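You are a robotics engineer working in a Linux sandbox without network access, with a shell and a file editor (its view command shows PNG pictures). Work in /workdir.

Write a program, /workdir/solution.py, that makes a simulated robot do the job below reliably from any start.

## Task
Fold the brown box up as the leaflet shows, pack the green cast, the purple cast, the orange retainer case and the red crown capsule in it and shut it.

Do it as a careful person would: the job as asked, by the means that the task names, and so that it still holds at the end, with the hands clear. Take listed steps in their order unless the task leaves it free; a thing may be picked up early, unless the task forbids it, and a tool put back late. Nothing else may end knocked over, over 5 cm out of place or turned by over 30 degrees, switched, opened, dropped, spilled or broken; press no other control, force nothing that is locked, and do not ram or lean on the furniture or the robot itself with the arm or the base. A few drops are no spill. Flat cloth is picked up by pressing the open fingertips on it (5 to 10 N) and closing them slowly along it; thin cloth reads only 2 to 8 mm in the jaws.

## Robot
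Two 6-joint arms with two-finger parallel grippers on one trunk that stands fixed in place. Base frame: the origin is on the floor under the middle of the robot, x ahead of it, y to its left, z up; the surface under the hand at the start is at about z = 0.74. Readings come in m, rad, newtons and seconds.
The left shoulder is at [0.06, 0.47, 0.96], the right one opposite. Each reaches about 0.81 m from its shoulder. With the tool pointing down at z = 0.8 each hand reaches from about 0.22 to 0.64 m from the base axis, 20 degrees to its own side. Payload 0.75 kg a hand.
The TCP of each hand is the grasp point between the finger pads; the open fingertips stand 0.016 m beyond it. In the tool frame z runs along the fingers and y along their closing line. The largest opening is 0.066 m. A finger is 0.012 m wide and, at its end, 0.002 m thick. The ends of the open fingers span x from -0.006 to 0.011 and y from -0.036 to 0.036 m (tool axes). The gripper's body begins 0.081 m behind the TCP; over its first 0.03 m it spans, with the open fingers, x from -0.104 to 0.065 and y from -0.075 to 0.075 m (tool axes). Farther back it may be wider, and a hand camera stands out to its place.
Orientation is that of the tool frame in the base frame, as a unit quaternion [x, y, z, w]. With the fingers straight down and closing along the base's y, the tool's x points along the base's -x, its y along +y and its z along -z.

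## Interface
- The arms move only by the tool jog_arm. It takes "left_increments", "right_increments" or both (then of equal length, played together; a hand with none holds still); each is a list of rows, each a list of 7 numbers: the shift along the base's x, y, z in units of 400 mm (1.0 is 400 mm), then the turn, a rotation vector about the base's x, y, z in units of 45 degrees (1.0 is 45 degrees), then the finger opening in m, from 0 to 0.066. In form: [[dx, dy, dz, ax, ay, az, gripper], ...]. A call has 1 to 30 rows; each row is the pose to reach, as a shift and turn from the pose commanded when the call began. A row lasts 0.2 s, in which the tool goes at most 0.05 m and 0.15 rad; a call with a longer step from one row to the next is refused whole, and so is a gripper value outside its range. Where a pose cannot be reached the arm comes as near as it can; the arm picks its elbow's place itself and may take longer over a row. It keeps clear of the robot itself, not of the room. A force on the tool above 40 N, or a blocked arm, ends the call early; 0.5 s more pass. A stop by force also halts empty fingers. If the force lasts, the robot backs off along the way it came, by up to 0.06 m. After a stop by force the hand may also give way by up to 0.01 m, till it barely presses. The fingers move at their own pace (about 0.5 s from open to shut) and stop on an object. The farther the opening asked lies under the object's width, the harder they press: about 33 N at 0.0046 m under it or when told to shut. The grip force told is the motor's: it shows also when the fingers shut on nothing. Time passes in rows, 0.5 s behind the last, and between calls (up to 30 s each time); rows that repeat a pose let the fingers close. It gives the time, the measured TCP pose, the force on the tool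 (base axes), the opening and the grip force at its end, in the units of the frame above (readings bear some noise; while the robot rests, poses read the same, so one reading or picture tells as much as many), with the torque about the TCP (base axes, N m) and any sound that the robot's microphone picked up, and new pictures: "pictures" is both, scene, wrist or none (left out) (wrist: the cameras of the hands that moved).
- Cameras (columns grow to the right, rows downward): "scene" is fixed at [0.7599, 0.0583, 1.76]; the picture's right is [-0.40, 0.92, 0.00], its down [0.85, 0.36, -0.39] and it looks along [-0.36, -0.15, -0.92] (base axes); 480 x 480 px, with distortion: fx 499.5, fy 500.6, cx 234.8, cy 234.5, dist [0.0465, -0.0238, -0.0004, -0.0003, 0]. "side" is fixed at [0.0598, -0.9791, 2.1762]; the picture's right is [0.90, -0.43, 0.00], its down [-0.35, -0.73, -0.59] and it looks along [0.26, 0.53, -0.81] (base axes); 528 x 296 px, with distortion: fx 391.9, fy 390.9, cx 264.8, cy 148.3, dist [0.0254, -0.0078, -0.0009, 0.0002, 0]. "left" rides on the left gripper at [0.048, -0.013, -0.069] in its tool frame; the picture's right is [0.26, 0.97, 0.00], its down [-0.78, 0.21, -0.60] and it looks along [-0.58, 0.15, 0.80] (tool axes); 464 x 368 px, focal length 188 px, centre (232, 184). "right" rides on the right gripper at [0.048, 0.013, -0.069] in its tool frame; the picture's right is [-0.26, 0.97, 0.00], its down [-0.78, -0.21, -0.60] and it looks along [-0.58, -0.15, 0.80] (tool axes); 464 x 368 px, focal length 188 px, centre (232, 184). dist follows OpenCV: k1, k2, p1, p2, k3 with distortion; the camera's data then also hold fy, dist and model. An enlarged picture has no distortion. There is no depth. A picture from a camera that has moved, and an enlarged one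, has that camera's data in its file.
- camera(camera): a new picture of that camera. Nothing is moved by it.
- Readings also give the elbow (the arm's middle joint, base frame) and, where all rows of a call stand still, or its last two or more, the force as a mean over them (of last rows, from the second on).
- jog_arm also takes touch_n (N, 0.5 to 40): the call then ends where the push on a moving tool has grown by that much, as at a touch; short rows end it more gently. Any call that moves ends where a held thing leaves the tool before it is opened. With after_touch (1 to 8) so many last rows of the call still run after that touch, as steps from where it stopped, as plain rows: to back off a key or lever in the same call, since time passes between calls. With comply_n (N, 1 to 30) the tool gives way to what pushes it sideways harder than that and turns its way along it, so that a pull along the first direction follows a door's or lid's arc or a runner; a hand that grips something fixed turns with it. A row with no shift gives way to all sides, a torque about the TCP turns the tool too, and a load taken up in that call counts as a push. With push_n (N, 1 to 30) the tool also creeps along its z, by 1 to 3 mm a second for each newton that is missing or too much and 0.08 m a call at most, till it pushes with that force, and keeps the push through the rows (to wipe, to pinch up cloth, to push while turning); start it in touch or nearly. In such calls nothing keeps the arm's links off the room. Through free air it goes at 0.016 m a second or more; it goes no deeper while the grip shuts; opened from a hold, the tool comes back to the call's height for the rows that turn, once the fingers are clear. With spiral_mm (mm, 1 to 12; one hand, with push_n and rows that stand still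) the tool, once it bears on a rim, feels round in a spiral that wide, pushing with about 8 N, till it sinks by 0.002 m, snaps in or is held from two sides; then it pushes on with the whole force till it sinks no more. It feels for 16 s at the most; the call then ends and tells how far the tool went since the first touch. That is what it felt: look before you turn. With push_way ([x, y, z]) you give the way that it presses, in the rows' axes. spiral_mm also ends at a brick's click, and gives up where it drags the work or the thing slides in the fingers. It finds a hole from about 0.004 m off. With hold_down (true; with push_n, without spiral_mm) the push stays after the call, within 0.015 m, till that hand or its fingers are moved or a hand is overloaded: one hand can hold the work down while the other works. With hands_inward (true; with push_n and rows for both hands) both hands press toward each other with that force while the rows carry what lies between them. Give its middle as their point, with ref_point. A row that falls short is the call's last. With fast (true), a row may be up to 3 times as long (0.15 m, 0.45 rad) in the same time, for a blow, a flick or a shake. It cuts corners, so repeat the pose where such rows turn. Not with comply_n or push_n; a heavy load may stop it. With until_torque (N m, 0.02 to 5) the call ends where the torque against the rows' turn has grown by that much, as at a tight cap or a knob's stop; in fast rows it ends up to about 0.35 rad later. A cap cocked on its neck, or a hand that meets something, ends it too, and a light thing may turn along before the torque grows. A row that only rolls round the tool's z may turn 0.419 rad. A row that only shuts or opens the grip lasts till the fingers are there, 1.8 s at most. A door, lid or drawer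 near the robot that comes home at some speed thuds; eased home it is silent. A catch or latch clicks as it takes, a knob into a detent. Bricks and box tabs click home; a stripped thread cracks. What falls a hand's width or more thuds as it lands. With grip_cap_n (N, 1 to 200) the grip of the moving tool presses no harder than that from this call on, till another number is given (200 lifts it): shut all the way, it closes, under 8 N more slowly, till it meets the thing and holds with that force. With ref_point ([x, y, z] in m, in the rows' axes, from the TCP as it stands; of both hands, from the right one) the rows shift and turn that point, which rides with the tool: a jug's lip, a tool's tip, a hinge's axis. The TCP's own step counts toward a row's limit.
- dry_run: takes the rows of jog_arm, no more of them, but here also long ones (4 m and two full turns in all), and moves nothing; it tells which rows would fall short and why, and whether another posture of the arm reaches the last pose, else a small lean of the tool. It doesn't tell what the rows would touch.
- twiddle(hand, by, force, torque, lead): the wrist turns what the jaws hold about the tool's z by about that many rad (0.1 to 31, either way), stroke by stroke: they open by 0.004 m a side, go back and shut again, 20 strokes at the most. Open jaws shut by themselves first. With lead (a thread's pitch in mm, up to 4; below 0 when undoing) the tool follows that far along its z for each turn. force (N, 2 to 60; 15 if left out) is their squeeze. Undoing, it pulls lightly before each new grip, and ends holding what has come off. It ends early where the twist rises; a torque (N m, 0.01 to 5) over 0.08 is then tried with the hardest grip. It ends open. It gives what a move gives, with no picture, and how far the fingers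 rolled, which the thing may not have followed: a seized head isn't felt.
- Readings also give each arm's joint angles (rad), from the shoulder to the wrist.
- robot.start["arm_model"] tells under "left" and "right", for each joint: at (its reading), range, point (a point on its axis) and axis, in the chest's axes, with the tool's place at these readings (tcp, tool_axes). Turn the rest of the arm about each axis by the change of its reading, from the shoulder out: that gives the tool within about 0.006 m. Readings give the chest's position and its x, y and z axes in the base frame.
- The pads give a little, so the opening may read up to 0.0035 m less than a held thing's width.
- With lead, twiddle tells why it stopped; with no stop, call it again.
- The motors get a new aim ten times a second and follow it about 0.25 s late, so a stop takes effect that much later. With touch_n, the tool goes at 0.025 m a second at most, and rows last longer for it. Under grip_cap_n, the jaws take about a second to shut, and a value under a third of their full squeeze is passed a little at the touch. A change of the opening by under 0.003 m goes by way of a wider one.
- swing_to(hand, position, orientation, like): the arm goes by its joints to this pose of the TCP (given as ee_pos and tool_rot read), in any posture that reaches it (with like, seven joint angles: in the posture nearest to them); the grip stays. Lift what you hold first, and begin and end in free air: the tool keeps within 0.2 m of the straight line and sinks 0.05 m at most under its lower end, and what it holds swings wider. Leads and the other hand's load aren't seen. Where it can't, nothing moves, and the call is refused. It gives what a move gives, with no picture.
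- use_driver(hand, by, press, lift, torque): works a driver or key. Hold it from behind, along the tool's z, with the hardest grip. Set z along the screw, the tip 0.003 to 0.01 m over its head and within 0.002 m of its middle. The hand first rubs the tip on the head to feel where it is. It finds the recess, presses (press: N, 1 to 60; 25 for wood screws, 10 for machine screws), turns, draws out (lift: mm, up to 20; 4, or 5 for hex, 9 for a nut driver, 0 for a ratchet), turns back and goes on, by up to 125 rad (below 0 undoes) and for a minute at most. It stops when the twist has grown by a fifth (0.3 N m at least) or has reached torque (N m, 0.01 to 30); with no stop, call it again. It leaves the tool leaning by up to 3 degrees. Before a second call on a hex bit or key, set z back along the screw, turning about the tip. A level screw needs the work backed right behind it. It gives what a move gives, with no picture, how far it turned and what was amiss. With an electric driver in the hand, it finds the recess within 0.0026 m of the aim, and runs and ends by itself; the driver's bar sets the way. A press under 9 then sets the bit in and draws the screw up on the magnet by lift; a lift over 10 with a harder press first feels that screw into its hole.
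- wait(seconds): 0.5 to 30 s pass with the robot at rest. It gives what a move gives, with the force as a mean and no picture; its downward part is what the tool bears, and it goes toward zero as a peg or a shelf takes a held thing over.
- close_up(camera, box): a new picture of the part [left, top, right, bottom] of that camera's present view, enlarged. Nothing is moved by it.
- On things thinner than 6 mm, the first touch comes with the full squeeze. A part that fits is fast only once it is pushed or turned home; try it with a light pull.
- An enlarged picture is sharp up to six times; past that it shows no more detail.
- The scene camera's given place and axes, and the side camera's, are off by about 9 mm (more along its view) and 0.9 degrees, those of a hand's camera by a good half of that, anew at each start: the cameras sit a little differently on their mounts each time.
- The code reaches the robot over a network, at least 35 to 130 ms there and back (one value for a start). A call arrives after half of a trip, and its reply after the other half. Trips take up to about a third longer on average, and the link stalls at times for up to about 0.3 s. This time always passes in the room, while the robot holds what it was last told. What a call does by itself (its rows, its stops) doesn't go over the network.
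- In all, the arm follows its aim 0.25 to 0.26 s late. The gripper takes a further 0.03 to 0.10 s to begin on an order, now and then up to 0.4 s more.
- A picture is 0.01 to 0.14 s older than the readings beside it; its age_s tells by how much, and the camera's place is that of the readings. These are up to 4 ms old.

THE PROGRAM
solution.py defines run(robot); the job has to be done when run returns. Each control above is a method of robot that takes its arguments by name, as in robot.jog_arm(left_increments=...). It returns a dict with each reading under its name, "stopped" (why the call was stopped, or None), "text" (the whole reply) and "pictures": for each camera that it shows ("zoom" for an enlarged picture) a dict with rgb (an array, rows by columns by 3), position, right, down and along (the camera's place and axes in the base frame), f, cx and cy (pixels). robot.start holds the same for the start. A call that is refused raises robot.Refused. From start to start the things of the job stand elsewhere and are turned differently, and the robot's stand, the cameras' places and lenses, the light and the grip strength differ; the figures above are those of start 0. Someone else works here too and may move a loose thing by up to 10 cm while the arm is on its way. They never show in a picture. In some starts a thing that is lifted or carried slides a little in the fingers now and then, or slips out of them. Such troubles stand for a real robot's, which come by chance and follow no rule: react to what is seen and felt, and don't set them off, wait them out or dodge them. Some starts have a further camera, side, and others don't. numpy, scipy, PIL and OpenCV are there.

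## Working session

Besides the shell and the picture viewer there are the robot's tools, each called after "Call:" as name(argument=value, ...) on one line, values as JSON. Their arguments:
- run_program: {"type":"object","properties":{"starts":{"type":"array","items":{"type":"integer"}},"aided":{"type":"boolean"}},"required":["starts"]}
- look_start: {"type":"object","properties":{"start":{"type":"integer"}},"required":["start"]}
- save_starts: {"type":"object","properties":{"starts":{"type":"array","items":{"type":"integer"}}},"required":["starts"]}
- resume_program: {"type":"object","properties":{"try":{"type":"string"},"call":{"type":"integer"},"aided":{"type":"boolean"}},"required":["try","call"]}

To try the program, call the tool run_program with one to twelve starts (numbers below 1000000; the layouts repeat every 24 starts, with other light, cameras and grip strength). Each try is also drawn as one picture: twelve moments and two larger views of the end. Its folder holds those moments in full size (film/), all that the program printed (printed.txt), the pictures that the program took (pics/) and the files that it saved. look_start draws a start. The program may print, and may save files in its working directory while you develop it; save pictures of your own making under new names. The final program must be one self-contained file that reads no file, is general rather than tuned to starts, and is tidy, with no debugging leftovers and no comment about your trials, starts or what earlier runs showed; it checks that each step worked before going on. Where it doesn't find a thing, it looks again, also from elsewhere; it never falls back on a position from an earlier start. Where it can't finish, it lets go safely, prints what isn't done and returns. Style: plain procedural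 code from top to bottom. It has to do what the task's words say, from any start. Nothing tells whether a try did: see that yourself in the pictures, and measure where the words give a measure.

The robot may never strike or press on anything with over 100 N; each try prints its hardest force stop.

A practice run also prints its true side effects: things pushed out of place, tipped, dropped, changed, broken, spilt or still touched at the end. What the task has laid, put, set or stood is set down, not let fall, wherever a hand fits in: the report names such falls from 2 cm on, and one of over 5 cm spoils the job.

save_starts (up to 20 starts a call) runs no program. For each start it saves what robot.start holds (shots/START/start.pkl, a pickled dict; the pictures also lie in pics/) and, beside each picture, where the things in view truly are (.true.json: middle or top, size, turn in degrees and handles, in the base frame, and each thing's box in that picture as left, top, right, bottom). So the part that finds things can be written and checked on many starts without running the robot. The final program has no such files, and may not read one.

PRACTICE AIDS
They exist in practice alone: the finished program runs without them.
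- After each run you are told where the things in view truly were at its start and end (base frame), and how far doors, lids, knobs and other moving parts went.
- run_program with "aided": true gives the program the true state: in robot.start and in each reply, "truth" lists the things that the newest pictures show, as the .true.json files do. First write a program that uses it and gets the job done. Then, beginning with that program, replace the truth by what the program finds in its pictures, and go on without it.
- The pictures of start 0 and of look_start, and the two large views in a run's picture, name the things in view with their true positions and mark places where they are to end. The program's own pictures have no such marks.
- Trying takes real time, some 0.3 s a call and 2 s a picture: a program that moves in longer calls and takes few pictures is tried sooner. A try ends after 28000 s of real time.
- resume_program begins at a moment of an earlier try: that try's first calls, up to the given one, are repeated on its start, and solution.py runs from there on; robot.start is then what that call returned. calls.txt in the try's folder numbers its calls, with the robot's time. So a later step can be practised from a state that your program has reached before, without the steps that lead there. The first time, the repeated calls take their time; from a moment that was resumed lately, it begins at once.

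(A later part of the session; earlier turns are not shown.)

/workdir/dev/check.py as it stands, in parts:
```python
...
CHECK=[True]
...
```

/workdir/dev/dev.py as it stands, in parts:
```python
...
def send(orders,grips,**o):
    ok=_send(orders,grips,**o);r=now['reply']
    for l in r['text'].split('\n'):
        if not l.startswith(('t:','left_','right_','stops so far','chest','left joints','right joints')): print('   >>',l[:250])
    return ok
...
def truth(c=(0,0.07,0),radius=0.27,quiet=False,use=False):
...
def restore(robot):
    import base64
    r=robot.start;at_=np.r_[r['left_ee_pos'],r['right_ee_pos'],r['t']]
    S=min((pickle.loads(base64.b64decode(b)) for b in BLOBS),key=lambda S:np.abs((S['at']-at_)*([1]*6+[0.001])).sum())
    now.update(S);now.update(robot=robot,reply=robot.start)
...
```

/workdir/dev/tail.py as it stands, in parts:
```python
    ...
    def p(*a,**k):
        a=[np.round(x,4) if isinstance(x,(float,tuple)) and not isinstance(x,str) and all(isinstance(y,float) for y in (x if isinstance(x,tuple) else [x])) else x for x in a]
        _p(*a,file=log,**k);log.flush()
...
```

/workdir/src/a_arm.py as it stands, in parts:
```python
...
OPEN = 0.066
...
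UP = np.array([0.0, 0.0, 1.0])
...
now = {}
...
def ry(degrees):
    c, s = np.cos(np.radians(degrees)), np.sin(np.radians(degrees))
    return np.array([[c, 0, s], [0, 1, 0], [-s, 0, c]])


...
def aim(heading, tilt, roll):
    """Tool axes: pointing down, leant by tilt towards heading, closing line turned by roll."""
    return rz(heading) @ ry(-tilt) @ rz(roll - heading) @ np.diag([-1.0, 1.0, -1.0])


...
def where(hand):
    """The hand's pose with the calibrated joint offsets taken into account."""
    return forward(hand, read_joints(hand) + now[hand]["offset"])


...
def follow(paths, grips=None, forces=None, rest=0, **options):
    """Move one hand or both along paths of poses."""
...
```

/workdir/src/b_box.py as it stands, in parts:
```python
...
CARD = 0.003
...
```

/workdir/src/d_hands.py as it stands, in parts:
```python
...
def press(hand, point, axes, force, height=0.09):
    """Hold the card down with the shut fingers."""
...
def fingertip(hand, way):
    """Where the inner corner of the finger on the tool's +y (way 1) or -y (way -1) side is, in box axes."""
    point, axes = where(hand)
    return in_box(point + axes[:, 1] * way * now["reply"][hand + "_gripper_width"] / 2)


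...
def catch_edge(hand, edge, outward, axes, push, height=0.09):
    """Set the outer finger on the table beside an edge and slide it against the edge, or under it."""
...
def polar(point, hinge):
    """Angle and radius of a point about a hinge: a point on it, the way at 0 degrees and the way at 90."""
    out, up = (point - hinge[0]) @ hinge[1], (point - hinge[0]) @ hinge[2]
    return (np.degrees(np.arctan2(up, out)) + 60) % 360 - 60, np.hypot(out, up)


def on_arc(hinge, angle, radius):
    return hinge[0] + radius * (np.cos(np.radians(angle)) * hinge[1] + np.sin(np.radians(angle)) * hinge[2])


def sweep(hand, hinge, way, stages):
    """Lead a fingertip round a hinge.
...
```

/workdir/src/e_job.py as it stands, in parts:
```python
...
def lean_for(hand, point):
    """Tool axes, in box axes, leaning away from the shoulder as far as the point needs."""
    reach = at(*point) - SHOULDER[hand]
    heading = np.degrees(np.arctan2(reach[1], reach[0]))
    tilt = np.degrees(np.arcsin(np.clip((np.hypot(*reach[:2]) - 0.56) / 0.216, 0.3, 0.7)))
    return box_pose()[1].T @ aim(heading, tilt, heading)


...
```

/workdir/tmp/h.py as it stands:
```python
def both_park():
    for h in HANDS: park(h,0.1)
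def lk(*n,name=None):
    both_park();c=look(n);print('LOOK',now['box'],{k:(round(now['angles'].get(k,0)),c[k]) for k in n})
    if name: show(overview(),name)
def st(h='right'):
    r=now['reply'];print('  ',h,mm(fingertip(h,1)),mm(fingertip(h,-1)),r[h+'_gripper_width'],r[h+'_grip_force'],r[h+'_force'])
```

```bash
cd /workdir && cat src/e_job.py; cat dev/dev.py dev/check.py dev/tail.py mk.sh
```

```text
# ---------------------------------------------------------------- the job

# Views of the flat blank for the right hand: place over the base, heading, tilt, roll.
VIEWS = [((0.0, -0.03, 0.21), 50, 12, 60), ((0.0, -0.06, 0.13), 90, 30, 90), ((0.03, -0.09, 0.10), 130, 25, 100),
         ((-0.05, -0.05, 0.12), 10, 35, 60), ((-0.03, -0.08, 0.12), 50, 10, -10), ((0.0, -0.05, 0.14), 80, 35, 170)]
X, Y = np.eye(3)[:2]


def find_table_edge(picture):
    """How far ahead the table begins: the first place behind which all is bright."""
    xs = np.arange(0.14, 0.38, 0.002)
    red = from_above(picture, xs, np.arange(-0.15, 0.3, 0.01), TABLE)[..., 0]
    dark = red < 0.5 * np.percentile(red[-20:], 75)
    dark = cv2.morphologyEx(dark.astype("u1"), cv2.MORPH_OPEN, np.ones((3, 1)))
    edges = xs[::-1][dark[::-1].argmax(0)]
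    edges = edges[edges < 0.35]
    return np.percentile(edges, 85) if len(edges) > 5 else 0.3


def survey():
    """Find the blank and calibrate both arms and all cameras on its outline."""
    for hand in HANDS:
        swing(hand, park_pose(hand))
    plain, tips = take("scene"), {}
    score, now["box"] = match_box(plain, np.array([0.4, 0, 0]), 180)
    pictures = [overview()]
    for hand, side in (("right", 1), ("left", -1)):
        for i, ((x, y, z), heading, tilt, roll) in enumerate(VIEWS):
            point = at(0, 0.0 if side > 0 else 0.06, 0) + [x, y * side, z]
            move(hand, [within_reach(hand, (point, aim(heading * side, tilt, roll * side)))], grip=OPEN, rest=1)
            pictures.append(take(hand))
            if i == 1:
                tips[hand] = find_fingertips(hand)
        move(hand, [park_pose(hand)])
    print(score, np.array(calibrate(pictures, tips, (30, 24, 14, 8, 5, 4))))
    now["edge"] = find_table_edge(plain)


def lean_for(hand, point):
    """Tool axes, in box axes, leaning away from the shoulder as far as the point needs."""
    reach = at(*point) - SHOULDER[hand]
    heading = np.degrees(np.arctan2(reach[1], reach[0]))
    tilt = np.degrees(np.arcsin(np.clip((np.hypot(*reach[:2]) - 0.56) / 0.216, 0.3, 0.7)))
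    return box_pose()[1].T @ aim(heading, tilt, heading)


def look(loose=()):
    score, place = match_box(take("scene"), now["box"], 45)
    if (np.abs(place - now["box"]) > [0.012, 0.012, 0.07]).any():
        print("refound", score, place, now["box"])
        now["box"] = place
    return track([overview()], loose, (24, 14, 8, 4, 3))


def place_blank(x, y, yaw):
    goal = np.array([x, y, np.radians(yaw)])
    for attempt in range(3):
        if (np.abs(goal - now["box"]) < [0.008, 0.01, 0.07]).all():
            return
        goal = goal + (goal - now["box"]) * [0.1, 0.1, 0.15]
        points = {"right": (0, -0.11, CARD), "left": (0, 0.19, CARD)}
        slide_box(goal, {hand: (point, lean_for(hand, point)) for hand, point in points.items()})
        for hand in HANDS:
            park(hand)
        look()
        goal = np.array([x, y, np.radians(yaw)])
        print("placed", now["box"], goal)


def crease_far_side():
    """Hold the far side down and lift the opposite edge, so that the far side stays a little raised."""
    spot = (0.112, 0.04, CARD)
    press("right", spot, lean_for("right", spot), 20)
    hinge, axes = (np.array([0.0915, 0.066, 0.0015]), -X, UP), ry(-12) @ aim(0, 0, -90)
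    angle, radius = hook_edge("left", hinge, 0.2282, axes, 7)
    print(sweep("left", hinge, -1, [(angle, radius, axes, 6.5, 1), (33, radius - 0.001, axes, 6.5, 3)])); truth()
    now["robot"].wait(seconds=4)
    sweep("left", hinge, -1, [(33, radius - 0.001, axes, 5, 0), (16, radius, axes, 3, 0), (16, radius + 0.012, axes, 0, 0)])
    release("right")


def fold_side(sign):
    """Get a finger under a side and bend it far past upright, so that it springs back to nearly upright."""
    hand, helper = ("right", "left") if sign > 0 else ("left", "right")
    along = -0.055 if sign > 0 else 0.06
    press(helper, (-0.01 * sign, -0.7 * along, CARD), aim(-90 * sign, 33, -90 * sign - 30), 24)
    lean = 12 + max(0, now["box"][0] - 0.375) * 300 * (sign > 0)
    low, high = (ry(tilt * sign) @ aim(90 * sign, lean, 90 * sign) for tilt in (20, 8))
    hinge = np.array([0.0915 * sign, along, 0.0015]), sign * X, UP
    angle, radius = polar(catch_edge(hand, on_arc(hinge, 0, 0.042), sign * X, low, 6), hinge)
    bend(hand, hinge, -1, [(angle, radius, low, 9, 2), (20, radius, low, 7, 6), (45, radius - 0.002, low, 3, 6),
                           (75, 0.035, high, 0, 5), (130, 0.035, high, 0, 5), (147, 0.035, high, 0, 9)], 14)
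    sweep(hand, hinge, -1, [(142, 0.035, high, 0, 4), (76, 0.037, high, 0, 0), (68, 0.06, high, 0, 0)])
    release(helper)
    now["angles"][SIDES[sign] + " side"] = 89


def wall_point(sign, along, height):
    """A point in the middle of a side's thickness, and the turn by which that side leans."""
    lean = ry(sign * (90 - now["angles"][SIDES[sign] + " side"]))
    return np.array([0.0915 * sign, along, 0.0015]) + lean @ UP * height, lean


def crease_near_side():
    """Hold the near side down and tip the box up by the far side."""
    press("left", (-0.112, 0.055, CARD), aim(-90, 20, -90), 20)
    point, lean = wall_point(1, 0.0, 0.02)
    axes = lean @ aim(90, 15 + max(0, now["box"][0] - 0.375) * 250, 90)
    rock_box("right", point, axes, (-0.0915, 0, 0.0015), np.radians(-37) * Y)
    release("left")


def fold_ear(sign, end):
    """Pinch an ear and twist it round into the box; end is -1 at the front and 1 at the back."""
    hand = "right" if end < 0 else "left"
    pivot = np.array([0.092 * sign, 0.0782 * end, 0.011])
    roll = -90 * end * sign
    tilt = np.degrees(np.arcsin(np.clip((np.hypot(*(at(*pivot) - SHOULDER[hand])[:2]) - 0.57) / 0.216, 0, 0.15)))

    def pose(angle):
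        spin = rz(angle * sign * end)
        return placed(pivot + spin @ Y * 0.036 * end, aim(-50 * end, tilt, roll + angle * sign * end))

    travel(hand, raised(pose(-15), 0.045), 0.055)
    move(hand, [pose(-15)], 0.012)
    follow({hand: [pose(-15)] * 3}, {hand: 0.0})
    print("pinched", now["reply"][hand + "_gripper_width"])
    follow({hand: [pose(angle) for angle in np.arange(-10, 141, 5)]})
    truth(pivot, 0.1)
    now["robot"].wait(seconds=15)
    follow({hand: [pose(angle) for angle in np.arange(133, 80, -7)]})
    follow({hand: [pose(84)] * 3 + between(pose(84), raised(pose(84), 0.05), 0.015)}, {hand: 0.025})
    now["angles"][SIDES[sign] + (" front ear" if end < 0 else " back ear")] = 84


def raise_front_wall():
    """Lift the front edge and plough under it until the front wall stands against the ears."""
    low, high = aim(90, 20, 0), aim(90, 10, 0)
    hinge = np.array([0, -0.0816, 0.0015]), -Y, UP
    angle, radius = hook_edge("right", hinge, 0.0954, low, 12)
    print(sweep("right", hinge, -1, [(angle, radius, low, 6, 2), (22, 0.091, low, 5, 3), (40, 0.089, low, 3, 3)])); truth((0, -0.08, 0), 0.13)
    print(sweep("right", hinge, -1, [(40, 0.089, low, 3, 3), (46, 0.06, low, 3, 4), (60, 0.042, low, 1, 5), (76, 0.04, high, 0, 4)])); truth((0, -0.08, 0), 0.13)
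    now["robot"].wait(seconds=4)
    sweep("right", hinge, -1, [(76, 0.04, high, 0, 2), (60, 0.07, high, 0, 0), (52, 0.115, high, 0, 0)])
    truth((0, -0.08, 0), 0.13)


def lead(hand, way, stages, step=0.005):
    """Lead a fingertip along straight lines; a stage is its place, the tool's axes, the opening and the force."""
    path, grips, forces = [], [], []
    for first, second in zip(stages, stages[1:]):
        rows = between((np.array(first[0]), first[1]), (np.array(second[0]), second[1]), step)
        for i, (point, axes) in enumerate(rows):
            t = (i + 1) / len(rows)
            grips.append(first[2] + (second[2] - first[2]) * t)
            path.append(finger_at(point, axes, way, grips[-1]))
            forces.append(box_pose()[1] @ np.add(first[3], np.subtract(second[3], first[3]) * t))
    follow({hand: path}, {hand: grips}, {hand: np.array(forces)})
    return fingertip(hand, way)


def roll_inner_wall():
    """Push the inner wall over the ears and down, and pinch it against the front wall until its tabs click."""
    stages = [((0, y / 1000, z / 1000), aim(90, tilt, 0), width / 1000, (0, onward, -down))
              for y, z, tilt, width, onward, down in (
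                  (-168, 52, 24, 0, 0, 0), (-120, 66, 24, 30, 0, 0), (-92, 88, 24, 56, 1, 0),
                  (-75, 87, 24, 56, 6, 3), (-61, 79, 24, 56, 4, 6), (-50, 64, 24, 56, 1, 7), (-48, 55, 22, 42, 0, 7),
                  (-48, 44, 14, 39, 0, 10), (-48, 30, 8, 38, 0, 9), (-51, 17, 2, 35, 0, 6), (-56, 11, 2, 30, 0, 3))]
    travel("right", finger_at(np.array(stages[0][0]), stages[0][1], 1, 0.0), 0.0, 0.11)
    lead("right", 1, stages)
    move("right", [placed((0, -0.078, 0.012), aim(90, 4, 0))], 0.003, grip=0.0, rest=2)
    st(); truth((0, -0.08, 0), 0.13)
    point = where("right")[0]
    for force, tilt, cap in ((16, -5, 20), (22, 4, 20), (22, -5, 20), (28, -5, 26)):
        follow({"right": between(where("right"), (point, placed(point, aim(90, tilt, 0))[1]), count=4)},
               forces={"right": -force * UP}, rest=1, grip_cap_n=cap)
        st(); truth((0, -0.08, 0), 0.13)
        if "click" in now["reply"]["text"]:
            break
    ease("right", -5 * UP)
    now["angles"].update({"front wall": 90, "wall top": 85, "inner wall": 95, "far front ear": 90, "near front ear": 90})


def tow_box(x, y, yaw):
    """Slide the box to a new place with the right hand, which has hold of the front wall."""
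    point, axes = in_box(where("right")[0]), aim(90, 0, 0)
    now["box"] = np.array([x, y, np.radians(yaw)])
    move("right", [raised(where("right"), 0.003), raised(placed(point, axes), 0.003), placed(point, axes)], 0.008, grip_cap_n=200)
    let_go("right", 0.03, 0.055)


def hold_front_wall():
    pose = placed((0, -0.0782, 0.016), aim(90, 0, 0))
    travel("right", raised(pose, 0.045), 0.035)
    move("right", [pose], 0.012)
    follow({"right": [pose] * 3}, {"right": 0.0})
    print("held", now["reply"]["right_gripper_width"])


def tip_box(angles, force):
    """Tip the box about its front edge with the hand that holds the front wall."""
    pivot = np.array([0, -0.083, 0])
    move("right", [placed(pivot + rx(max(0, angle - 6)) @ [0, 0.0048, 0.016], aim(90, angle, 0)) for angle in angles], 0.008, force=-force * UP)


def raise_back_wall():
    """Tip the box to get a finger under the flap, and lift the lid until the back wall stands against the ears."""
    axes = aim(-90, 36, 0)
    hinge, way = (np.array([0, 0.0816, 0.0015]), Y, UP), np.sign(axes[:, 1] @ Y)
    hold_front_wall()
    tip_box([6, 12], 2); truth()
    travel("left", finger_at(on_arc(hinge, 1.2, 0.25), axes, way, OPEN), OPEN, 0.12); truth()
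    sweep("left", hinge, way, [(1.2, 0.25, axes, 0, 0), (1.2, 0.222, axes, 0, 0), (10, 0.222, axes, 0, 0)]); truth()
    tip_box([6, -4], 10); truth()
    print(sweep("left", hinge, way, [(10, 0.222, axes, 0, 1), (60, 0.22, axes, 0, 2)])); truth()
    print(sweep("left", hinge, way, [(60, 0.22, axes, 0, 2), (90, 0.216, axes, 0, 2)])); truth()
    print(sweep("left", hinge, way, [(90, 0.216, axes, 0, 2), (103, 0.216, axes, 0, 2)])); truth()
    now["robot"].wait(seconds=10); truth()
    sweep("left", hinge, way, [(103, 0.216, axes, 0, 1), (50, 0.222, axes, 0, 0), (46, 0.27, axes, 0, 0)]); truth()
    tip_box([0], 14)
    now["angles"].update({"back wall": 43, "lid": 5})


def look_at_lid():
    park("left", 0.26)
    picture = overview()
    print(find_angle(picture, "back wall", np.arange(26, 70, 2)))
    print(track([picture], ("back wall", "lid"), (8, 4, 3)), now["box"], now["angles"])


def fold_wing(sign):
    name = SIDES[sign] + " wing"

    def grip(angle):
        return name, (0.109 * sign, 0.245, CARD / 2), tool_axes(-Y - np.interp(angle, [30, 120], [0, 0.6]) * sign * X, -UP)

    pinch("left", grip(0), OPEN, 0.26); truth()
    for a, b in ((0, 40), (40, 90), (90, 130), (130, 155)):
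        follow({"left": [on_panel(grip(angle), {name: angle}) for angle in np.arange(a + 5, b + 1, 5)]}); truth(); print(now["reply"]["left_gripper_width"])
    now["robot"].wait(seconds=12); truth()
    follow({"left": [on_panel(grip(angle), {name: angle}) for angle in np.arange(148, 90, -7)]})
    let_go("left", 0.03); truth()
    now["angles"][name] = 90


def fold_flap():
    grip = "flap", (0, 0.29, CARD / 2), tool_axes(-Y, -UP)
    pinch("left", grip, OPEN, 0.26); truth()
    carry("left", grip, {"flap": 50, "lid": 8, "back wall": 35}, 4); truth()
    carry("left", grip, {"flap": 100, "lid": 8, "back wall": 25}, 4); truth()
    now["robot"].wait(seconds=6)
    carry("left", grip, {"flap": 55, "lid": 5, "back wall": 43}, 5); truth()
    let_go("left", 0.04); truth()


def outside_of(name, along, wall, lid, flap=0):
    """A point on the outer face of the lid or its flap, this far from its crease, in box axes."""
    origin, axes = panel_poses(angles={"back wall": wall, "lid": lid, "flap": flap})[name]
    return in_box(origin + axes @ [0, PANELS[name]["pivot"][1] + along, 0])


def spread(stages, count):
    """Rows of values that run evenly through the stages."""
    stages = np.array(stages, float)
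    steps = np.linspace(0, len(stages) - 1, count * (len(stages) - 1) + 1)[1:]
    return np.stack([np.interp(steps, np.arange(len(stages)), column) for column in stages.T], 1)


def lid_finger(wall, lid, along, tilt):
    """The left hand's pose with its front finger on the lid; the other finger comes to lie behind the back wall."""
    return finger_at(outside_of("lid", along, wall, lid), aim(-90, tilt, 0), -1, OPEN)


def shut_lid():
    wall, lid = now["angles"]["back wall"], now["angles"]["lid"]
    press("right", (0, -0.0785, 0.047), aim(90, 50, 0), 20)
    start = lid_finger(wall - 8, lid, 0.14, 52)
    travel("left", backed(start, 0.05), OPEN, 0.22)
    move("left", [start], 0.015); truth()
    stages = [(wall - 8, lid, 0.14, 52), (65, 8, 0.135, 48), (91, 14, 0.125, 44), (91, 30, 0.095, 40), (91, 42, 0.07, 36),
              (91, 55, 0.052, 33), (91, 67, 0.05, 31)]
    follow({"left": [lid_finger(*row) for row in spread(stages, 7)]}); st("left"); truth()
    follow({"left": [lid_finger(91, 67, along, 31) for along in (0.053, 0.056, 0.059, 0.06)]}, forces={"left": -3 * UP - box_pose()[1] @ Y * 3}); st("left"); truth()
    now["angles"].update({"back wall": 91, "lid": 67})
    ease("right", -3 * UP)

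    def flap_finger(lid, flap, along):
        return placed(outside_of("flap", along, 91, lid, flap) - 0.0014 * Y, aim(90, 45, 0))

    pose = where("right")
    move("right", [backed(pose, 0.04), backed(flap_finger(67, 40, 0.022), 0.02)], 0.012); truth()
    picture = overview()
    print(track([picture], ("lid", "flap"), (8, 4, 3)), now["box"], now["angles"]["lid"], now["angles"]["flap"]); show(picture, "s1")
    follow({"right": [flap_finger(*row) for row in spread([(67, 40, 0.022), (67, 80, 0.02), (68, 108, 0.018)], 5)]},
           forces={"right": box_pose()[1] @ Y * np.linspace(0, 7, 10)[:, None]}); st(); st("left"); truth()
    show(overview(), "s2")
    for stages in ([(68, 108, 31), (75, 110, 25)], [(75, 110, 25), (81, 110, 20)]):
        rows = spread(stages, 4)
        follow({"right": [flap_finger(lid, flap, 0.016) for lid, flap, tilt in rows], "left": [lid_finger(91, lid, 0.061, tilt) for lid, flap, tilt in rows]},
               forces={"right": box_pose()[1] @ Y * 7 - 2 * UP, "left": -6 * UP - box_pose()[1] @ Y * 5}); st(); st("left"); truth()
    show(overview(), "s3")
    move("right", [raised(backed(where("right"), 0.02), 0.01)], 0.008); truth()
    move("right", [placed((0, -0.075, 0.09), aim(90, 35, 0)), placed((0, -0.055, 0.085), aim(90, 35, 0))], 0.012)
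    move("right", [placed((0, -0.055, 0.049), aim(90, 35, 0))], 0.004, force=-8 * UP); st(); truth()
    now["right"]["press"] = 8
    now["robot"].wait(seconds=12); truth()
    let_go("left", OPEN); truth()
    release("right"); truth()
    now["angles"].update({"back wall": 90, "lid": 90, "flap": 90})


import pickle, time
np.set_printoptions(suppress=True,precision=4,linewidth=170,legacy='1.25')
_send=send
def send(orders,grips,**o):
    ok=_send(orders,grips,**o);r=now['reply']
    for l in r['text'].split('\n'):
        if not l.startswith(('t:','left_','right_','stops so far','chest','left joints','right joints')): print('   >>',l[:250])
    return ok
def inbox(p):
    o,a=box_pose();return a.T@(p-o)
def mm(v): return (np.array(v)*1000).round(1)
def finger(h,side=0):
    p,R=where(h);return p+R[:,1]*side*now['reply'][h+'_gripper_width']/2
NAMES={'left':'near','right':'far'}
def short(n):
    w=[NAMES.get(x,x) for x in n.split()[2:]]
    return ' '.join(w).replace('lid wing','wing').replace('lid flap','flap')
HIDE=[]
def truth(c=(0,0.07,0),radius=0.27,quiet=False,use=False):
    plain=now['scene']['picture'];px,d=project(plain,camera_pose(plain),at(*c));half=int(min(radius*plain['f']/d[0],240))
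    u,v=np.clip(px[0],half,480-half)
    r=now['robot'].close_up(camera='scene',box=[int(u-half),int(v-half),int(u+half),int(v+half)])
    T={t['name']:t for t in r.get('truth',[])};b=T.get('brown box')
    A={short(n):t['now'] for n,t in T.items() if 'now' in t}
    if use: now['angles'].update(A)
    if not quiet: print('      T',b and (b['centre'],b['yaw'],b['tilt']),' '.join('%s=%.0f'%(''.join(w[0] for w in n.split()) if ' ' in n else n,a) for n,a in A.items() if abs(a)>1.5 and not any(k in n for k in HIDE)))
    return A
def show(pic,name):
    im=pic['rgb'][...,::-1].copy();im=cv2.resize(im,None,fx=2,fy=2,interpolation=cv2.INTER_CUBIC);pose=camera_pose(pic);P=panel_poses();pts=edge_points(P)
    vis=cast_rays(P,pose[0],pts)[0]>0.999;px,d=project(pic,pose,pts[vis])
    for u,v in px[d>0.02]:
        if abs(u)<2000 and abs(v)<2000: cv2.circle(im,(int(2*u+1),int(2*v+1)),1,(255,0,0),-1)
    for u,v in find_edges(pic,pose,P,3)[1]: cv2.circle(im,(int(2*u+1),int(2*v+1)),1,(0,255,0),-1)
    cv2.imwrite(name+'.png',im)
def state():
    S={k:({a:b for a,b in v.items() if a!='picture'} if isinstance(v,dict) else v) for k,v in now.items() if k not in('robot','reply')}
    S['scene']['picture']={k:(v[...,:0] if k=='rgb' else v) for k,v in now['scene']['picture'].items() if k!='smooth'}
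    return S
def mark(name):
    r=now['robot'].wait(seconds=0.5);S=state();S['at']=np.r_[r['left_ee_pos'],r['right_ee_pos'],r['t']]
    pickle.dump(S,open(f'state_{name}.pkl','wb'));print('MARK',name,'t',r['t'])
def restore(robot):
    import base64
    r=robot.start;at_=np.r_[r['left_ee_pos'],r['right_ee_pos'],r['t']]
    S=min((pickle.loads(base64.b64decode(b)) for b in BLOBS),key=lambda S:np.abs((S['at']-at_)*([1]*6+[0.001])).sum())
    now.update(S);now.update(robot=robot,reply=robot.start)
def bx(R): return box_pose()[1]@R
def fp(P,R,side,w=OPEN): return (P-side*R[:,1]*w/2,R)

# gripper as boxes in the hand's frame (origin midway between the fingertip ends)
def gboxes(w):
    B={'rail':([-0.033,-0.052,-0.135],[0.03,0.052,-0.097]),'dummy':([-0.107,-0.022,-0.145],[-0.03,0.022,-0.097]),
       'cam':([0.035,-0.028,-0.105],[0.062,0.028,-0.078]),'motor':([-0.03,-0.03,-0.24],[0.03,0.03,-0.135])}
    return {k:(np.array(a),np.array(b)) for k,(a,b) in B.items()}
def gpoints(w):
    P={}
    for k,(a,b) in gboxes(w).items():
        g=np.stack(np.meshgrid(*[np.linspace(a[i],b[i],max(2,int((b[i]-a[i])/0.008))) for i in range(3)],indexing='ij'),-1).reshape(-1,3)
        P[k]=g[((g==a)|(g==b)).any(1)]
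    F=[]
    for d in np.r_[0:0.03:0.002,0.03:0.1:0.005]:
        hx=min(0.006+0.36*d,0.03);yi=min(0.105*d,0.008);yo=0.002+0.385*d
        for s in(-1,1):
            for x in np.linspace(-hx,hx,7):
                for y in (yi,(yi+yo)/2,yo): F.append([x,s*(w/2+y),-d])
    F=np.array(F);P['tip']=F[F[:,2]>-0.03];P['finger']=F[F[:,2]<=-0.03];return P
def clearance(hand,pose,w,other=None,angles=None):
    out={};PP=panel_poses(angles=angles)
    for k,g in gpoints(w).items():
        p=g@pose[1].T+pose[0]
        out[k,'table']=(p[:,2]-TABLE).min()
        out[k,'platform']=np.maximum(p[:,0]-0.17,p[:,2]-0.83).min()-0.015
        out[k,'tray']=np.maximum(p[:,1]+0.195,p[:,2]-0.773).min()
        for n,(o,a) in PP.items(): out[k,n]=(((p-o)@a)@PANELS[n]['normals'].T-PANELS[n]['limits']).max(1).min()
        if other:
            q=(p-other[0])@other[1]
            for k2,(a,b) in {**gboxes(0),'fingers':(np.array([-0.02,-0.03,-0.1]),np.array([0.02,0.03,-0.03]))}.items(): out[k,'other '+k2]=np.linalg.norm(np.maximum(0,np.maximum(a-q,q-b)),axis=1).min()-0.015
    return out
_follow=follow
CHECK=[True]
def follow(paths,grips=None,forces=None,rest=0,**o):
    for h,path in paths.items():
        if not CHECK[0]: break
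        G=np.atleast_1d((grips or {}).get(h,now[h]['grip']));oh=[x for x in HANDS if x!=h][0];worst={}
        for i in sorted(set(range(0,len(path),3))|{len(path)-1}):
            op=paths[oh][min(i,len(paths[oh])-1)] if oh in paths else where(oh)
            for k,v in clearance(h,path[i],G[min(i,len(G)-1)],op).items(): worst[k]=min(v,worst.get(k,9))
        bad={k:v for k,v in worst.items() if v<(-0.0025 if k[0]=='finger' and ('ear' in k[1] or 'side' in k[1]) else 0.003) and not(k[0]=='tip' and not k[1].startswith('other'))}
        Q=np.array([inverse(h,p) for p in path]);rr=max(np.linalg.norm(wrist_offset(h,p)) for p in path)
        import inspect
        who='<'.join(f.function for f in inspect.stack()[1:4])
        if bad or rr>REACH-0.005 or Q[:,4].max()>2.12 or abs(Q[:,5]).max()>2.9 or Q[:,1].max()>1.36: print('  !!',h,who,'reach %.3f pitch %.2f roll %.2f lift %.2f'%(rr,Q[:,4].max(),abs(Q[:,5]).max(),Q[:,1].max()),' '.join('%s/%s %.0f'%(a,b,v*1000) for (a,b),v in bad.items()))
    return _follow(paths,grips,forces,rest,**o)
_run=run
def run(robot):
    import sys,builtins
    log=open('log.txt','w');_p=builtins.print
    def p(*a,**k):
        a=[np.round(x,4) if isinstance(x,(float,tuple)) and not isinstance(x,str) and all(isinstance(y,float) for y in (x if isinstance(x,tuple) else [x])) else x for x in a]
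        _p(*a,file=log,**k);log.flush()
    globals()['print']=p
    try: _run(robot)
    except Trouble as e: _p('TROUBLE',e);p('TROUBLE',e)
#!/bin/bash
# usage: mk.sh exp.py [state.pkl ...]
cd /workdir; e=$1; shift; cat src/*.py dev/dev.py dev/check.py > solution.py
echo "BLOBS=[" >> solution.py; for f in "$@"; do echo "'$(base64 -w0 $f)'," >> solution.py; done; echo "]" >> solution.py
cat $e dev/tail.py >> solution.py; python3 -m py_compile solution.py
```

```bash
cd /workdir; for s in 1 8 12 17 22; do echo $s; grep -n "wait" runs/039_start$s/calls.txt | head -3; done; ls runs/039_start1; cat dev/fk.sh dev/fake.py
```

```text
1
49:49 77.5 s wait
65:65 108.6 s wait
8
49:49 78.3 s wait
66:66 110.2 s wait
12
49:49 77.7 s wait
81:81 141.0 s wait
17
49:49 77.2 s wait
65:65 108.9 s wait
22
49:49 79.5 s wait
95:95 169.9 s wait
calls.txt
film
film.png
items.pkl
log.txt
pics
printed.txt
solution.py
state_placed.pkl
state_survey.pkl
#!/bin/bash
# usage: fk.sh edge 'code'
python3 /workdir/dev/fake.py $1 "
class R:
    def wait(self,**k): return now['reply']
now['robot']=R()
$2" 2>&1 | grep -E '!!|Error|Trouble|line'
# offline kinematic run: python3 dev/fake.py edge 'code'
import sys,pickle,numpy as np
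sys.path.insert(0,'/workdir')
import solution as s
from scipy.spatial.transform import Rotation
class Rb: start=pickle.load(open('/workdir/shots/1/start.pkl','rb'))
s.begin(Rb);s.prepare_cameras();now=s.now;now['reply']=dict(Rb.start)
def put(h,pose,w):
    now['reply'][h+'_tool_rot']=Rotation.from_matrix(pose[1]).as_quat();now['reply'][h+'_ee_pos']=pose[0]-pose[1]@s.TIP;now['reply'][h+'_gripper_width']=w;now[h]['grip']=w
def f(paths,grips=None,forces=None,rest=0,**o):
    for h,p in paths.items(): put(h,p[-1],np.atleast_1d((grips or {}).get(h,now[h]['grip']))[-1])
    return True
s._follow=f
for h in s.HANDS: now[h]["sure"]=True
s.look=s.track=lambda *a,**k:{n:99 for n in s.PANELS}
s.ease=s.truth=s.take=s.overview=s.show=s.mark=lambda *a,**k:{}
for h in s.HANDS: put(h,s.park_pose(h),s.OPEN)
now['edge']=float(sys.argv[1]);now['box']=np.array([max(0.375,now['edge']+0.11),0.045,np.radians(-25)])
exec(sys.argv[2],s.__dict__)
```

```bash
cd /workdir && cat tmp/h.py > tmp/e.py && cat >> tmp/e.py <<'E'
def trial(cap,tilt,push,ff,goal=10):
    hand='left';hinge=(np.array([0.0915,0.066,0.0015]),-X,UP);axes=ry(-tilt)@aim(0,0,-90);R=0.2282;way=-1;edge=on_arc(hinge,0,R);out=hinge[1]
    tip=catch_edge(hand,edge,out,axes,push,0.04);a,r=polar(tip,hinge)
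    res=['z %.1f r %.1f'%(tip[2]*1000,(r-R)*1000)]
    def rec():
        a,r=polar(fingertip(hand,way),hinge);A=truth(quiet=True);rp=now['reply']
        res.append('| a %.1f r %.1f w %.1f g %.1f fs %.1f'%(a,(r-R)*1000,rp['left_gripper_width']*1000,rp['left_grip_force'],A.get('far side',-99)))
    if cap:
        send({hand:[now[hand]['command']]*3},{hand:[0.0]},grip_cap_n=cap);rec();a,r=polar(fingertip(hand,way),hinge)
    b,r2=sweep(hand,hinge,way,[(a,r,axes,ff,0),(goal,r,axes,ff,1)]);rec()
    for k in range(2):
        now['reply']=now['robot'].wait(seconds=2);rec()
    sweep(hand,hinge,way,[(b,r,axes,ff,0),(3,r,axes,3,0),(3,r+0.012,axes,0,0)])
    follow({hand:[where(hand)]*2},{hand:OPEN},grip_cap_n=200)
    print('cap',cap,'tilt',tilt,'push',push,'ff',ff,*res)
def run(robot):
    restore(robot);CHECK[0]=False
    spot=(0.112,0.04,CARD);press('right',spot,lean_for('right',spot),20)
    for tilt in (12,20):
        for ff in (4,7,10,14): trial(0,tilt,6,ff)
        for cap in (3,5,8): trial(cap,tilt,6,1.5*cap)
E
./mk.sh tmp/e.py runs/039_start*/state_placed.pkl
```

```text
(no output)
```

Call:
resume_program(try="039_start1", call=65, aided=true)

```text
start 1: the program ran to its end; ended at 370 s after 169 calls; force stops 0; side effects: post box right side is still touched; picture: runs/040_start1/film.png
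truly, at the start (base frame, m): brown box middle [0.355, 0.014, 0.741], turned -31.0 degrees; green cast middle [0.367, -0.23, 0.758], turned -87.0 degrees; brown box inside top [0.356, 0.015, 0.743], turned -31.0 degrees; purple cast middle [0.473, -0.309, 0.758], turned -87.0 degrees; orange retainer case middle [0.47, -0.223, 0.757], turned -87.0 degrees; red crown capsule middle [0.373, -0.319, 0.755], turned -87.0 degrees; teal t-shirt middle [0.386, -0.55, 0.785], its own corners (two of the hem, then the upper outer ends) [[0.43, -0.414, 0.746], [0.404, -0.55, 0.745], [0.309, -0.464, 0.747], [0.465, -0.48, 0.745]], the middle of its top edge [0.377, -0.69, 0.753], 13% lying open; dispatch tray middle [0.42, -0.269, 0.746], turned -87.0 degrees; brown box left side middle [0.257, 0.073, 0.741], turned to 0.0 degrees (shut 90.0, open 0.0); grey laundry basket middle [0.515, -0.55, 0.765], turned -90.0 degrees; brown box left front ear middle [0.202, -0.019, 0.741], turned to -0.0 degrees (shut 90.0, open 0.0); brown box front wall middle [0.301, -0.076, 0.741], turned to -0.0 degrees (shut 90.0, open 0.0); brown box left back ear middle [0.311, 0.161, 0.741], turned to 0.0 degrees (shut 90.0, open 0.0); brown box wall top middle [0.288, -0.098, 0.741], turned to -0.0 degrees (shut 90.0, open 0.0); brown box back wall middle [0.409, 0.103, 0.741], turned to -0.0 degrees (shut 90.0, open 0.0); brown box right front ear middle [0.397, -0.137, 0.741], turned to -0.0 degrees (shut 90.0, open 0.0)
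truly, at the end (base frame, m): brown box middle [0.383, 0.028, 0.741], turned -22.0 degrees; green cast middle [0.367, -0.23, 0.758], turned -87.0 degrees; brown box inside top [0.384, 0.03, 0.743], turned -22.0 degrees; purple cast middle [0.473, -0.309, 0.758], turned -87.0 degrees; orange retainer case middle [0.47, -0.223, 0.757], turned -87.0 degrees; red crown capsule middle [0.373, -0.319, 0.755], turned -87.0 degrees; brown box right side middle [0.488, -0.016, 0.741], turned to -0.0 degrees (shut 90.0, open 0.0); brown box left back ear middle [0.317, 0.167, 0.742], turned to 0.8 degrees (shut 90.0, open 0.0); brown box right back ear middle [0.528, 0.08, 0.742], turned to 1.7 degrees (shut 90.0, open 0.0); brown box left side middle [0.277, 0.072, 0.742], turned to 0.8 degrees (shut 90.0, open 0.0); brown box back wall middle [0.423, 0.124, 0.742], turned to 0.2 degrees (shut 90.0, open 0.0); brown box left lid wing middle [0.365, 0.258, 0.742], turned to 0.3 degrees (shut 90.0, open 0.0); brown box right front ear middle [0.448, -0.114, 0.742], turned to 0.2 degrees (shut 90.0, open 0.0); brown box right lid wing middle [0.558, 0.179, 0.742], turned to 0.9 degrees (shut 90.0, open 0.0); brown box front wall middle [0.343, -0.068, 0.742], turned to 0.3 degrees (shut 90.0, open 0.0); brown box left front ear middle [0.237, -0.027, 0.742], turned to -0.1 degrees (shut 90.0, open 0.0)
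truly, parts that move: brown box left side turns from 90 (shut) to 0 (open) degrees: 0 at the start, -0.7 to 7.1 on the way, 0.8 at the end; brown box left front ear turns from 90 (shut) to 0 (open) degrees: -0 at the start, -0.1 to 0.1 on the way, -0.1 at the end; brown box front wall turns from 90 (shut) to 0 (open) degrees: -0 at the start, -0.1 to 0.8 on the way, 0.3 at the end; brown box left back ear turns from 90 (shut) to 0 (open) degrees: 0 at the start, 0 to 1.1 on the way, 0.8 at the end; brown box wall top turns from 90 (shut) to 0 (open) degrees: -0 at the start, -0 to 0.7 on the way, 0.7 at the end; brown box back wall turns from 90 (shut) to 0 (open) degrees: -0 at the start, -0.1 to 3.1 on the way, 0.2 at the end; brown box right front ear turns from 90 (shut) to 0 (open) degrees: -0 at the start, -0 to 0.2 on the way, 0.2 at the end; brown box left lid wing turns from 90 (shut) to 0 (open) degrees: 0 at the start, 0 to 0.3 on the way, 0.3 at the end
```

```bash
cd /workdir && cat runs/040*/log.txt
```

```text
cap 0 tilt 12 push 6 ff 4 z 0.5 r -1.2 | a 10.4 r -1.3 w 65.9 g 0.1 fs 10.1 | a 10.7 r -1.5 w 65.9 g 0.3 fs 10.3 | a 10.8 r -1.7 w 65.9 g 0.1 fs 10.5
cap 0 tilt 12 push 6 ff 7 z 0.4 r -1.4 | a 10.3 r -1.7 w 65.9 g 0.2 fs 10.3 | a 10.7 r -2.0 w 65.9 g 0.2 fs 10.5 | a 10.8 r -2.2 w 66.1 g 0.3 fs 10.7
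cap 0 tilt 12 push 6 ff 10 z 0.6 r -1.6 | a 10.3 r -2.5 w 65.9 g 0.2 fs 10.1 | a 10.8 r -2.8 w 66.1 g 0.3 fs 10.2 | a 11.1 r -2.9 w 66.1 g 0.7 fs 10.3
cap 0 tilt 12 push 6 ff 14 z 0.5 r -2.6 | a 10.2 r -4.8 w 66.1 g 0.2 fs 10.0 | a 10.6 r -5.2 w 66.1 g 0.1 fs 10.2 | a 10.8 r -5.7 w 66.1 g 0.2 fs 10.2
cap 3 tilt 12 push 6 ff 4.5 z 0.7 r -5.2 | a -0.3 r -10.5 w 46.5 g 8.7 fs 0.0 | a 9.7 r -10.9 w 40.5 g 5.5 fs 9.4 | a 10.4 r -10.8 w 43.3 g 5.0 fs 9.9 | a 10.6 r -10.9 w 44.3 g 5.6 fs 10.1
cap 5 tilt 12 push 6 ff 7.5 z 1.1 r -9.2 | a -0.3 r -10.8 w 58.7 g 3.8 fs -0.0 | a 10.0 r -10.9 w 58.3 g 5.6 fs 9.6 | a 10.3 r -11.1 w 58.9 g 6.2 fs 9.8 | a 10.5 r -11.1 w 59.1 g 6.6 fs 10.0
cap 8 tilt 12 push 6 ff 12.0 z 0.7 r -4.1 | a -0.3 r -11.2 w 52.6 g 5.1 fs -0.0 | a 9.9 r -11.4 w 52.6 g 8.0 fs 9.7 | a 10.4 r -11.8 w 53.0 g 9.9 fs 9.8 | a 10.6 r -11.9 w 53.0 g 10.3 fs 9.9
cap 0 tilt 20 push 6 ff 4 z 0.9 r -5.9 | a 11.9 r -10.7 w 65.7 g 0.1 fs -0.0 | a 12.2 r -11.4 w 65.7 g 0.0 fs -0.0 | a 12.5 r -12.0 w 65.7 g 0.1 fs -0.0
cap 0 tilt 20 push 6 ff 7 z 0.9 r -5.4 | a 12.1 r -13.5 w 65.7 g 0.1 fs -0.0 | a 12.5 r -14.4 w 65.7 g 0.0 fs -0.0 | a 12.9 r -15.1 w 65.7 g 0.1 fs -0.0
cap 0 tilt 20 push 6 ff 10 z 1.1 r -7.4 | a 12.8 r -17.3 w 65.7 g 0.1 fs -0.0 | a 13.2 r -18.3 w 65.7 g 0.1 fs -0.0 | a 13.5 r -18.5 w 65.7 g 0.1 fs -0.0
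cap 0 tilt 20 push 6 ff 14 z 1.0 r -6.4 | a 13.8 r -20.7 w 65.7 g 0.0 fs -0.0 | a 14.2 r -21.6 w 65.7 g 0.2 fs -0.0 | a 14.5 r -21.9 w 65.7 g 0.0 fs -0.0
cap 3 tilt 20 push 6 ff 4.5 z 0.9 r -3.4 | a -0.2 r -12.3 w 51.7 g 2.8 fs -0.0 | a 10.0 r -12.5 w 47.3 g 4.9 fs 9.0 | a 10.7 r -13.8 w 43.1 g 8.5 fs 8.8 | a 13.0 r -22.6 w 36.9 g 0.1 fs 0.1
cap 5 tilt 20 push 6 ff 7.5 z 0.9 r -4.8 | a 0.0 r -14.3 w 46.5 g 3.2 fs 0.1 | a 14.7 r -30.9 w 27.2 g 0.1 fs -0.0 | a 17.7 r -41.4 w 0.9 g 0.0 fs -0.0 | a 17.8 r -41.9 w 0.9 g 0.0 fs -0.0
cap 8 tilt 20 push 6 ff 12.0 z 0.9 r -3.2 | a -0.2 r -14.1 w 41.6 g 5.3 fs -0.0 | a 15.9 r -34.5 w 19.4 g 0.1 fs -0.0 | a 18.3 r -42.9 w 0.0 g 18.8 fs -0.0 | a 18.5 r -43.2 w 0.0 g 19.3 fs -0.0
```

```bash
cd /workdir; cat > tmp/v.py <<'E'
import pickle,cv2,numpy as np
rows=[]
for s in (1,8,12):
    D=pickle.load(open(f'runs/039_start{s}/items.pkl','rb'))
    ims=[cv2.resize(D['zoom']['rgb'],(368,368))]+[p['rgb'] for n,p in D['pics'][:3:2]]+[D['pics'][3][1]['rgb']]
    rows.append(np.hstack(ims))
    print(s,D['zoom']['rgb'].shape,{n:(t['centre'],t.get('size'),t.get('yaw')) for n,t in D['truth'].items() if 'box' not in n})
cv2.imwrite('tmp/a.png',np.vstack(rows)[...,::-1])
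E
python3 tmp/v.py
```

```text
1 (480, 480, 3) {'green cast': ([0.367, -0.23, 0.758], [0.062, 0.055, 0.028], -87.0), 'purple cast': ([0.473, -0.309, 0.758], [0.062, 0.055, 0.028], -87.0), 'orange retainer case': ([0.47, -0.223, 0.757], [0.056, 0.049, 0.026], -87.0), 'red crown capsule': ([0.373, -0.319, 0.755], [0.04, 0.04, 0.022], -87.0), 'teal t-shirt': ([0.386, -0.55, 0.785], None, None), 'folded teal t-shirt': ([0.457, 0.507, 0.749], [0.286, 0.372, 0.02], -91.0), 'dispatch tray': ([0.42, -0.269, 0.746], [0.172, 0.22, 0.012], -87.0), 'grey laundry basket': ([0.515, -0.55, 0.765], [0.32, 0.54, 0.05], -90.0)}
8 (480, 480, 3) {'green cast': ([0.339, -0.219, 0.758], [0.062, 0.055, 0.028], -92.0), 'purple cast': ([0.438, -0.306, 0.758], [0.062, 0.055, 0.028], -92.0), 'orange retainer case': ([0.442, -0.22, 0.757], [0.056, 0.049, 0.026], -92.0), 'red crown capsule': ([0.338, -0.308, 0.755], [0.04, 0.04, 0.022], -92.0), 'teal t-shirt': ([0.386, -0.55, 0.785], None, None), 'folded teal t-shirt': ([0.457, 0.507, 0.749], [0.286, 0.372, 0.02], -91.0), 'dispatch tray': ([0.389, -0.262, 0.746], [0.172, 0.22, 0.012], -92.0), 'grey laundry basket': ([0.515, -0.55, 0.765], [0.32, 0.54, 0.05], -90.0)}
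12 (480, 480, 3) {'green cast': ([0.362, -0.224, 0.758], [0.062, 0.055, 0.028], -96.0), 'purple cast': ([0.454, -0.319, 0.758], [0.062, 0.055, 0.028], -96.0), 'orange retainer case': ([0.465, -0.233, 0.757], [0.056, 0.049, 0.026], -96.0), 'red crown capsule': ([0.354, -0.312, 0.755], [0.04, 0.04, 0.022], -96.0), 'teal t-shirt': ([0.386, -0.55, 0.785], None, None), 'folded teal t-shirt': ([0.457, 0.507, 0.749], [0.286, 0.372, 0.02], -91.0), 'dispatch tray': ([0.409, -0.271, 0.746], [0.172, 0.22, 0.012], -96.0), 'grey laundry basket': ([0.515, -0.55, 0.765], [0.32, 0.54, 0.05], -90.0)}
```

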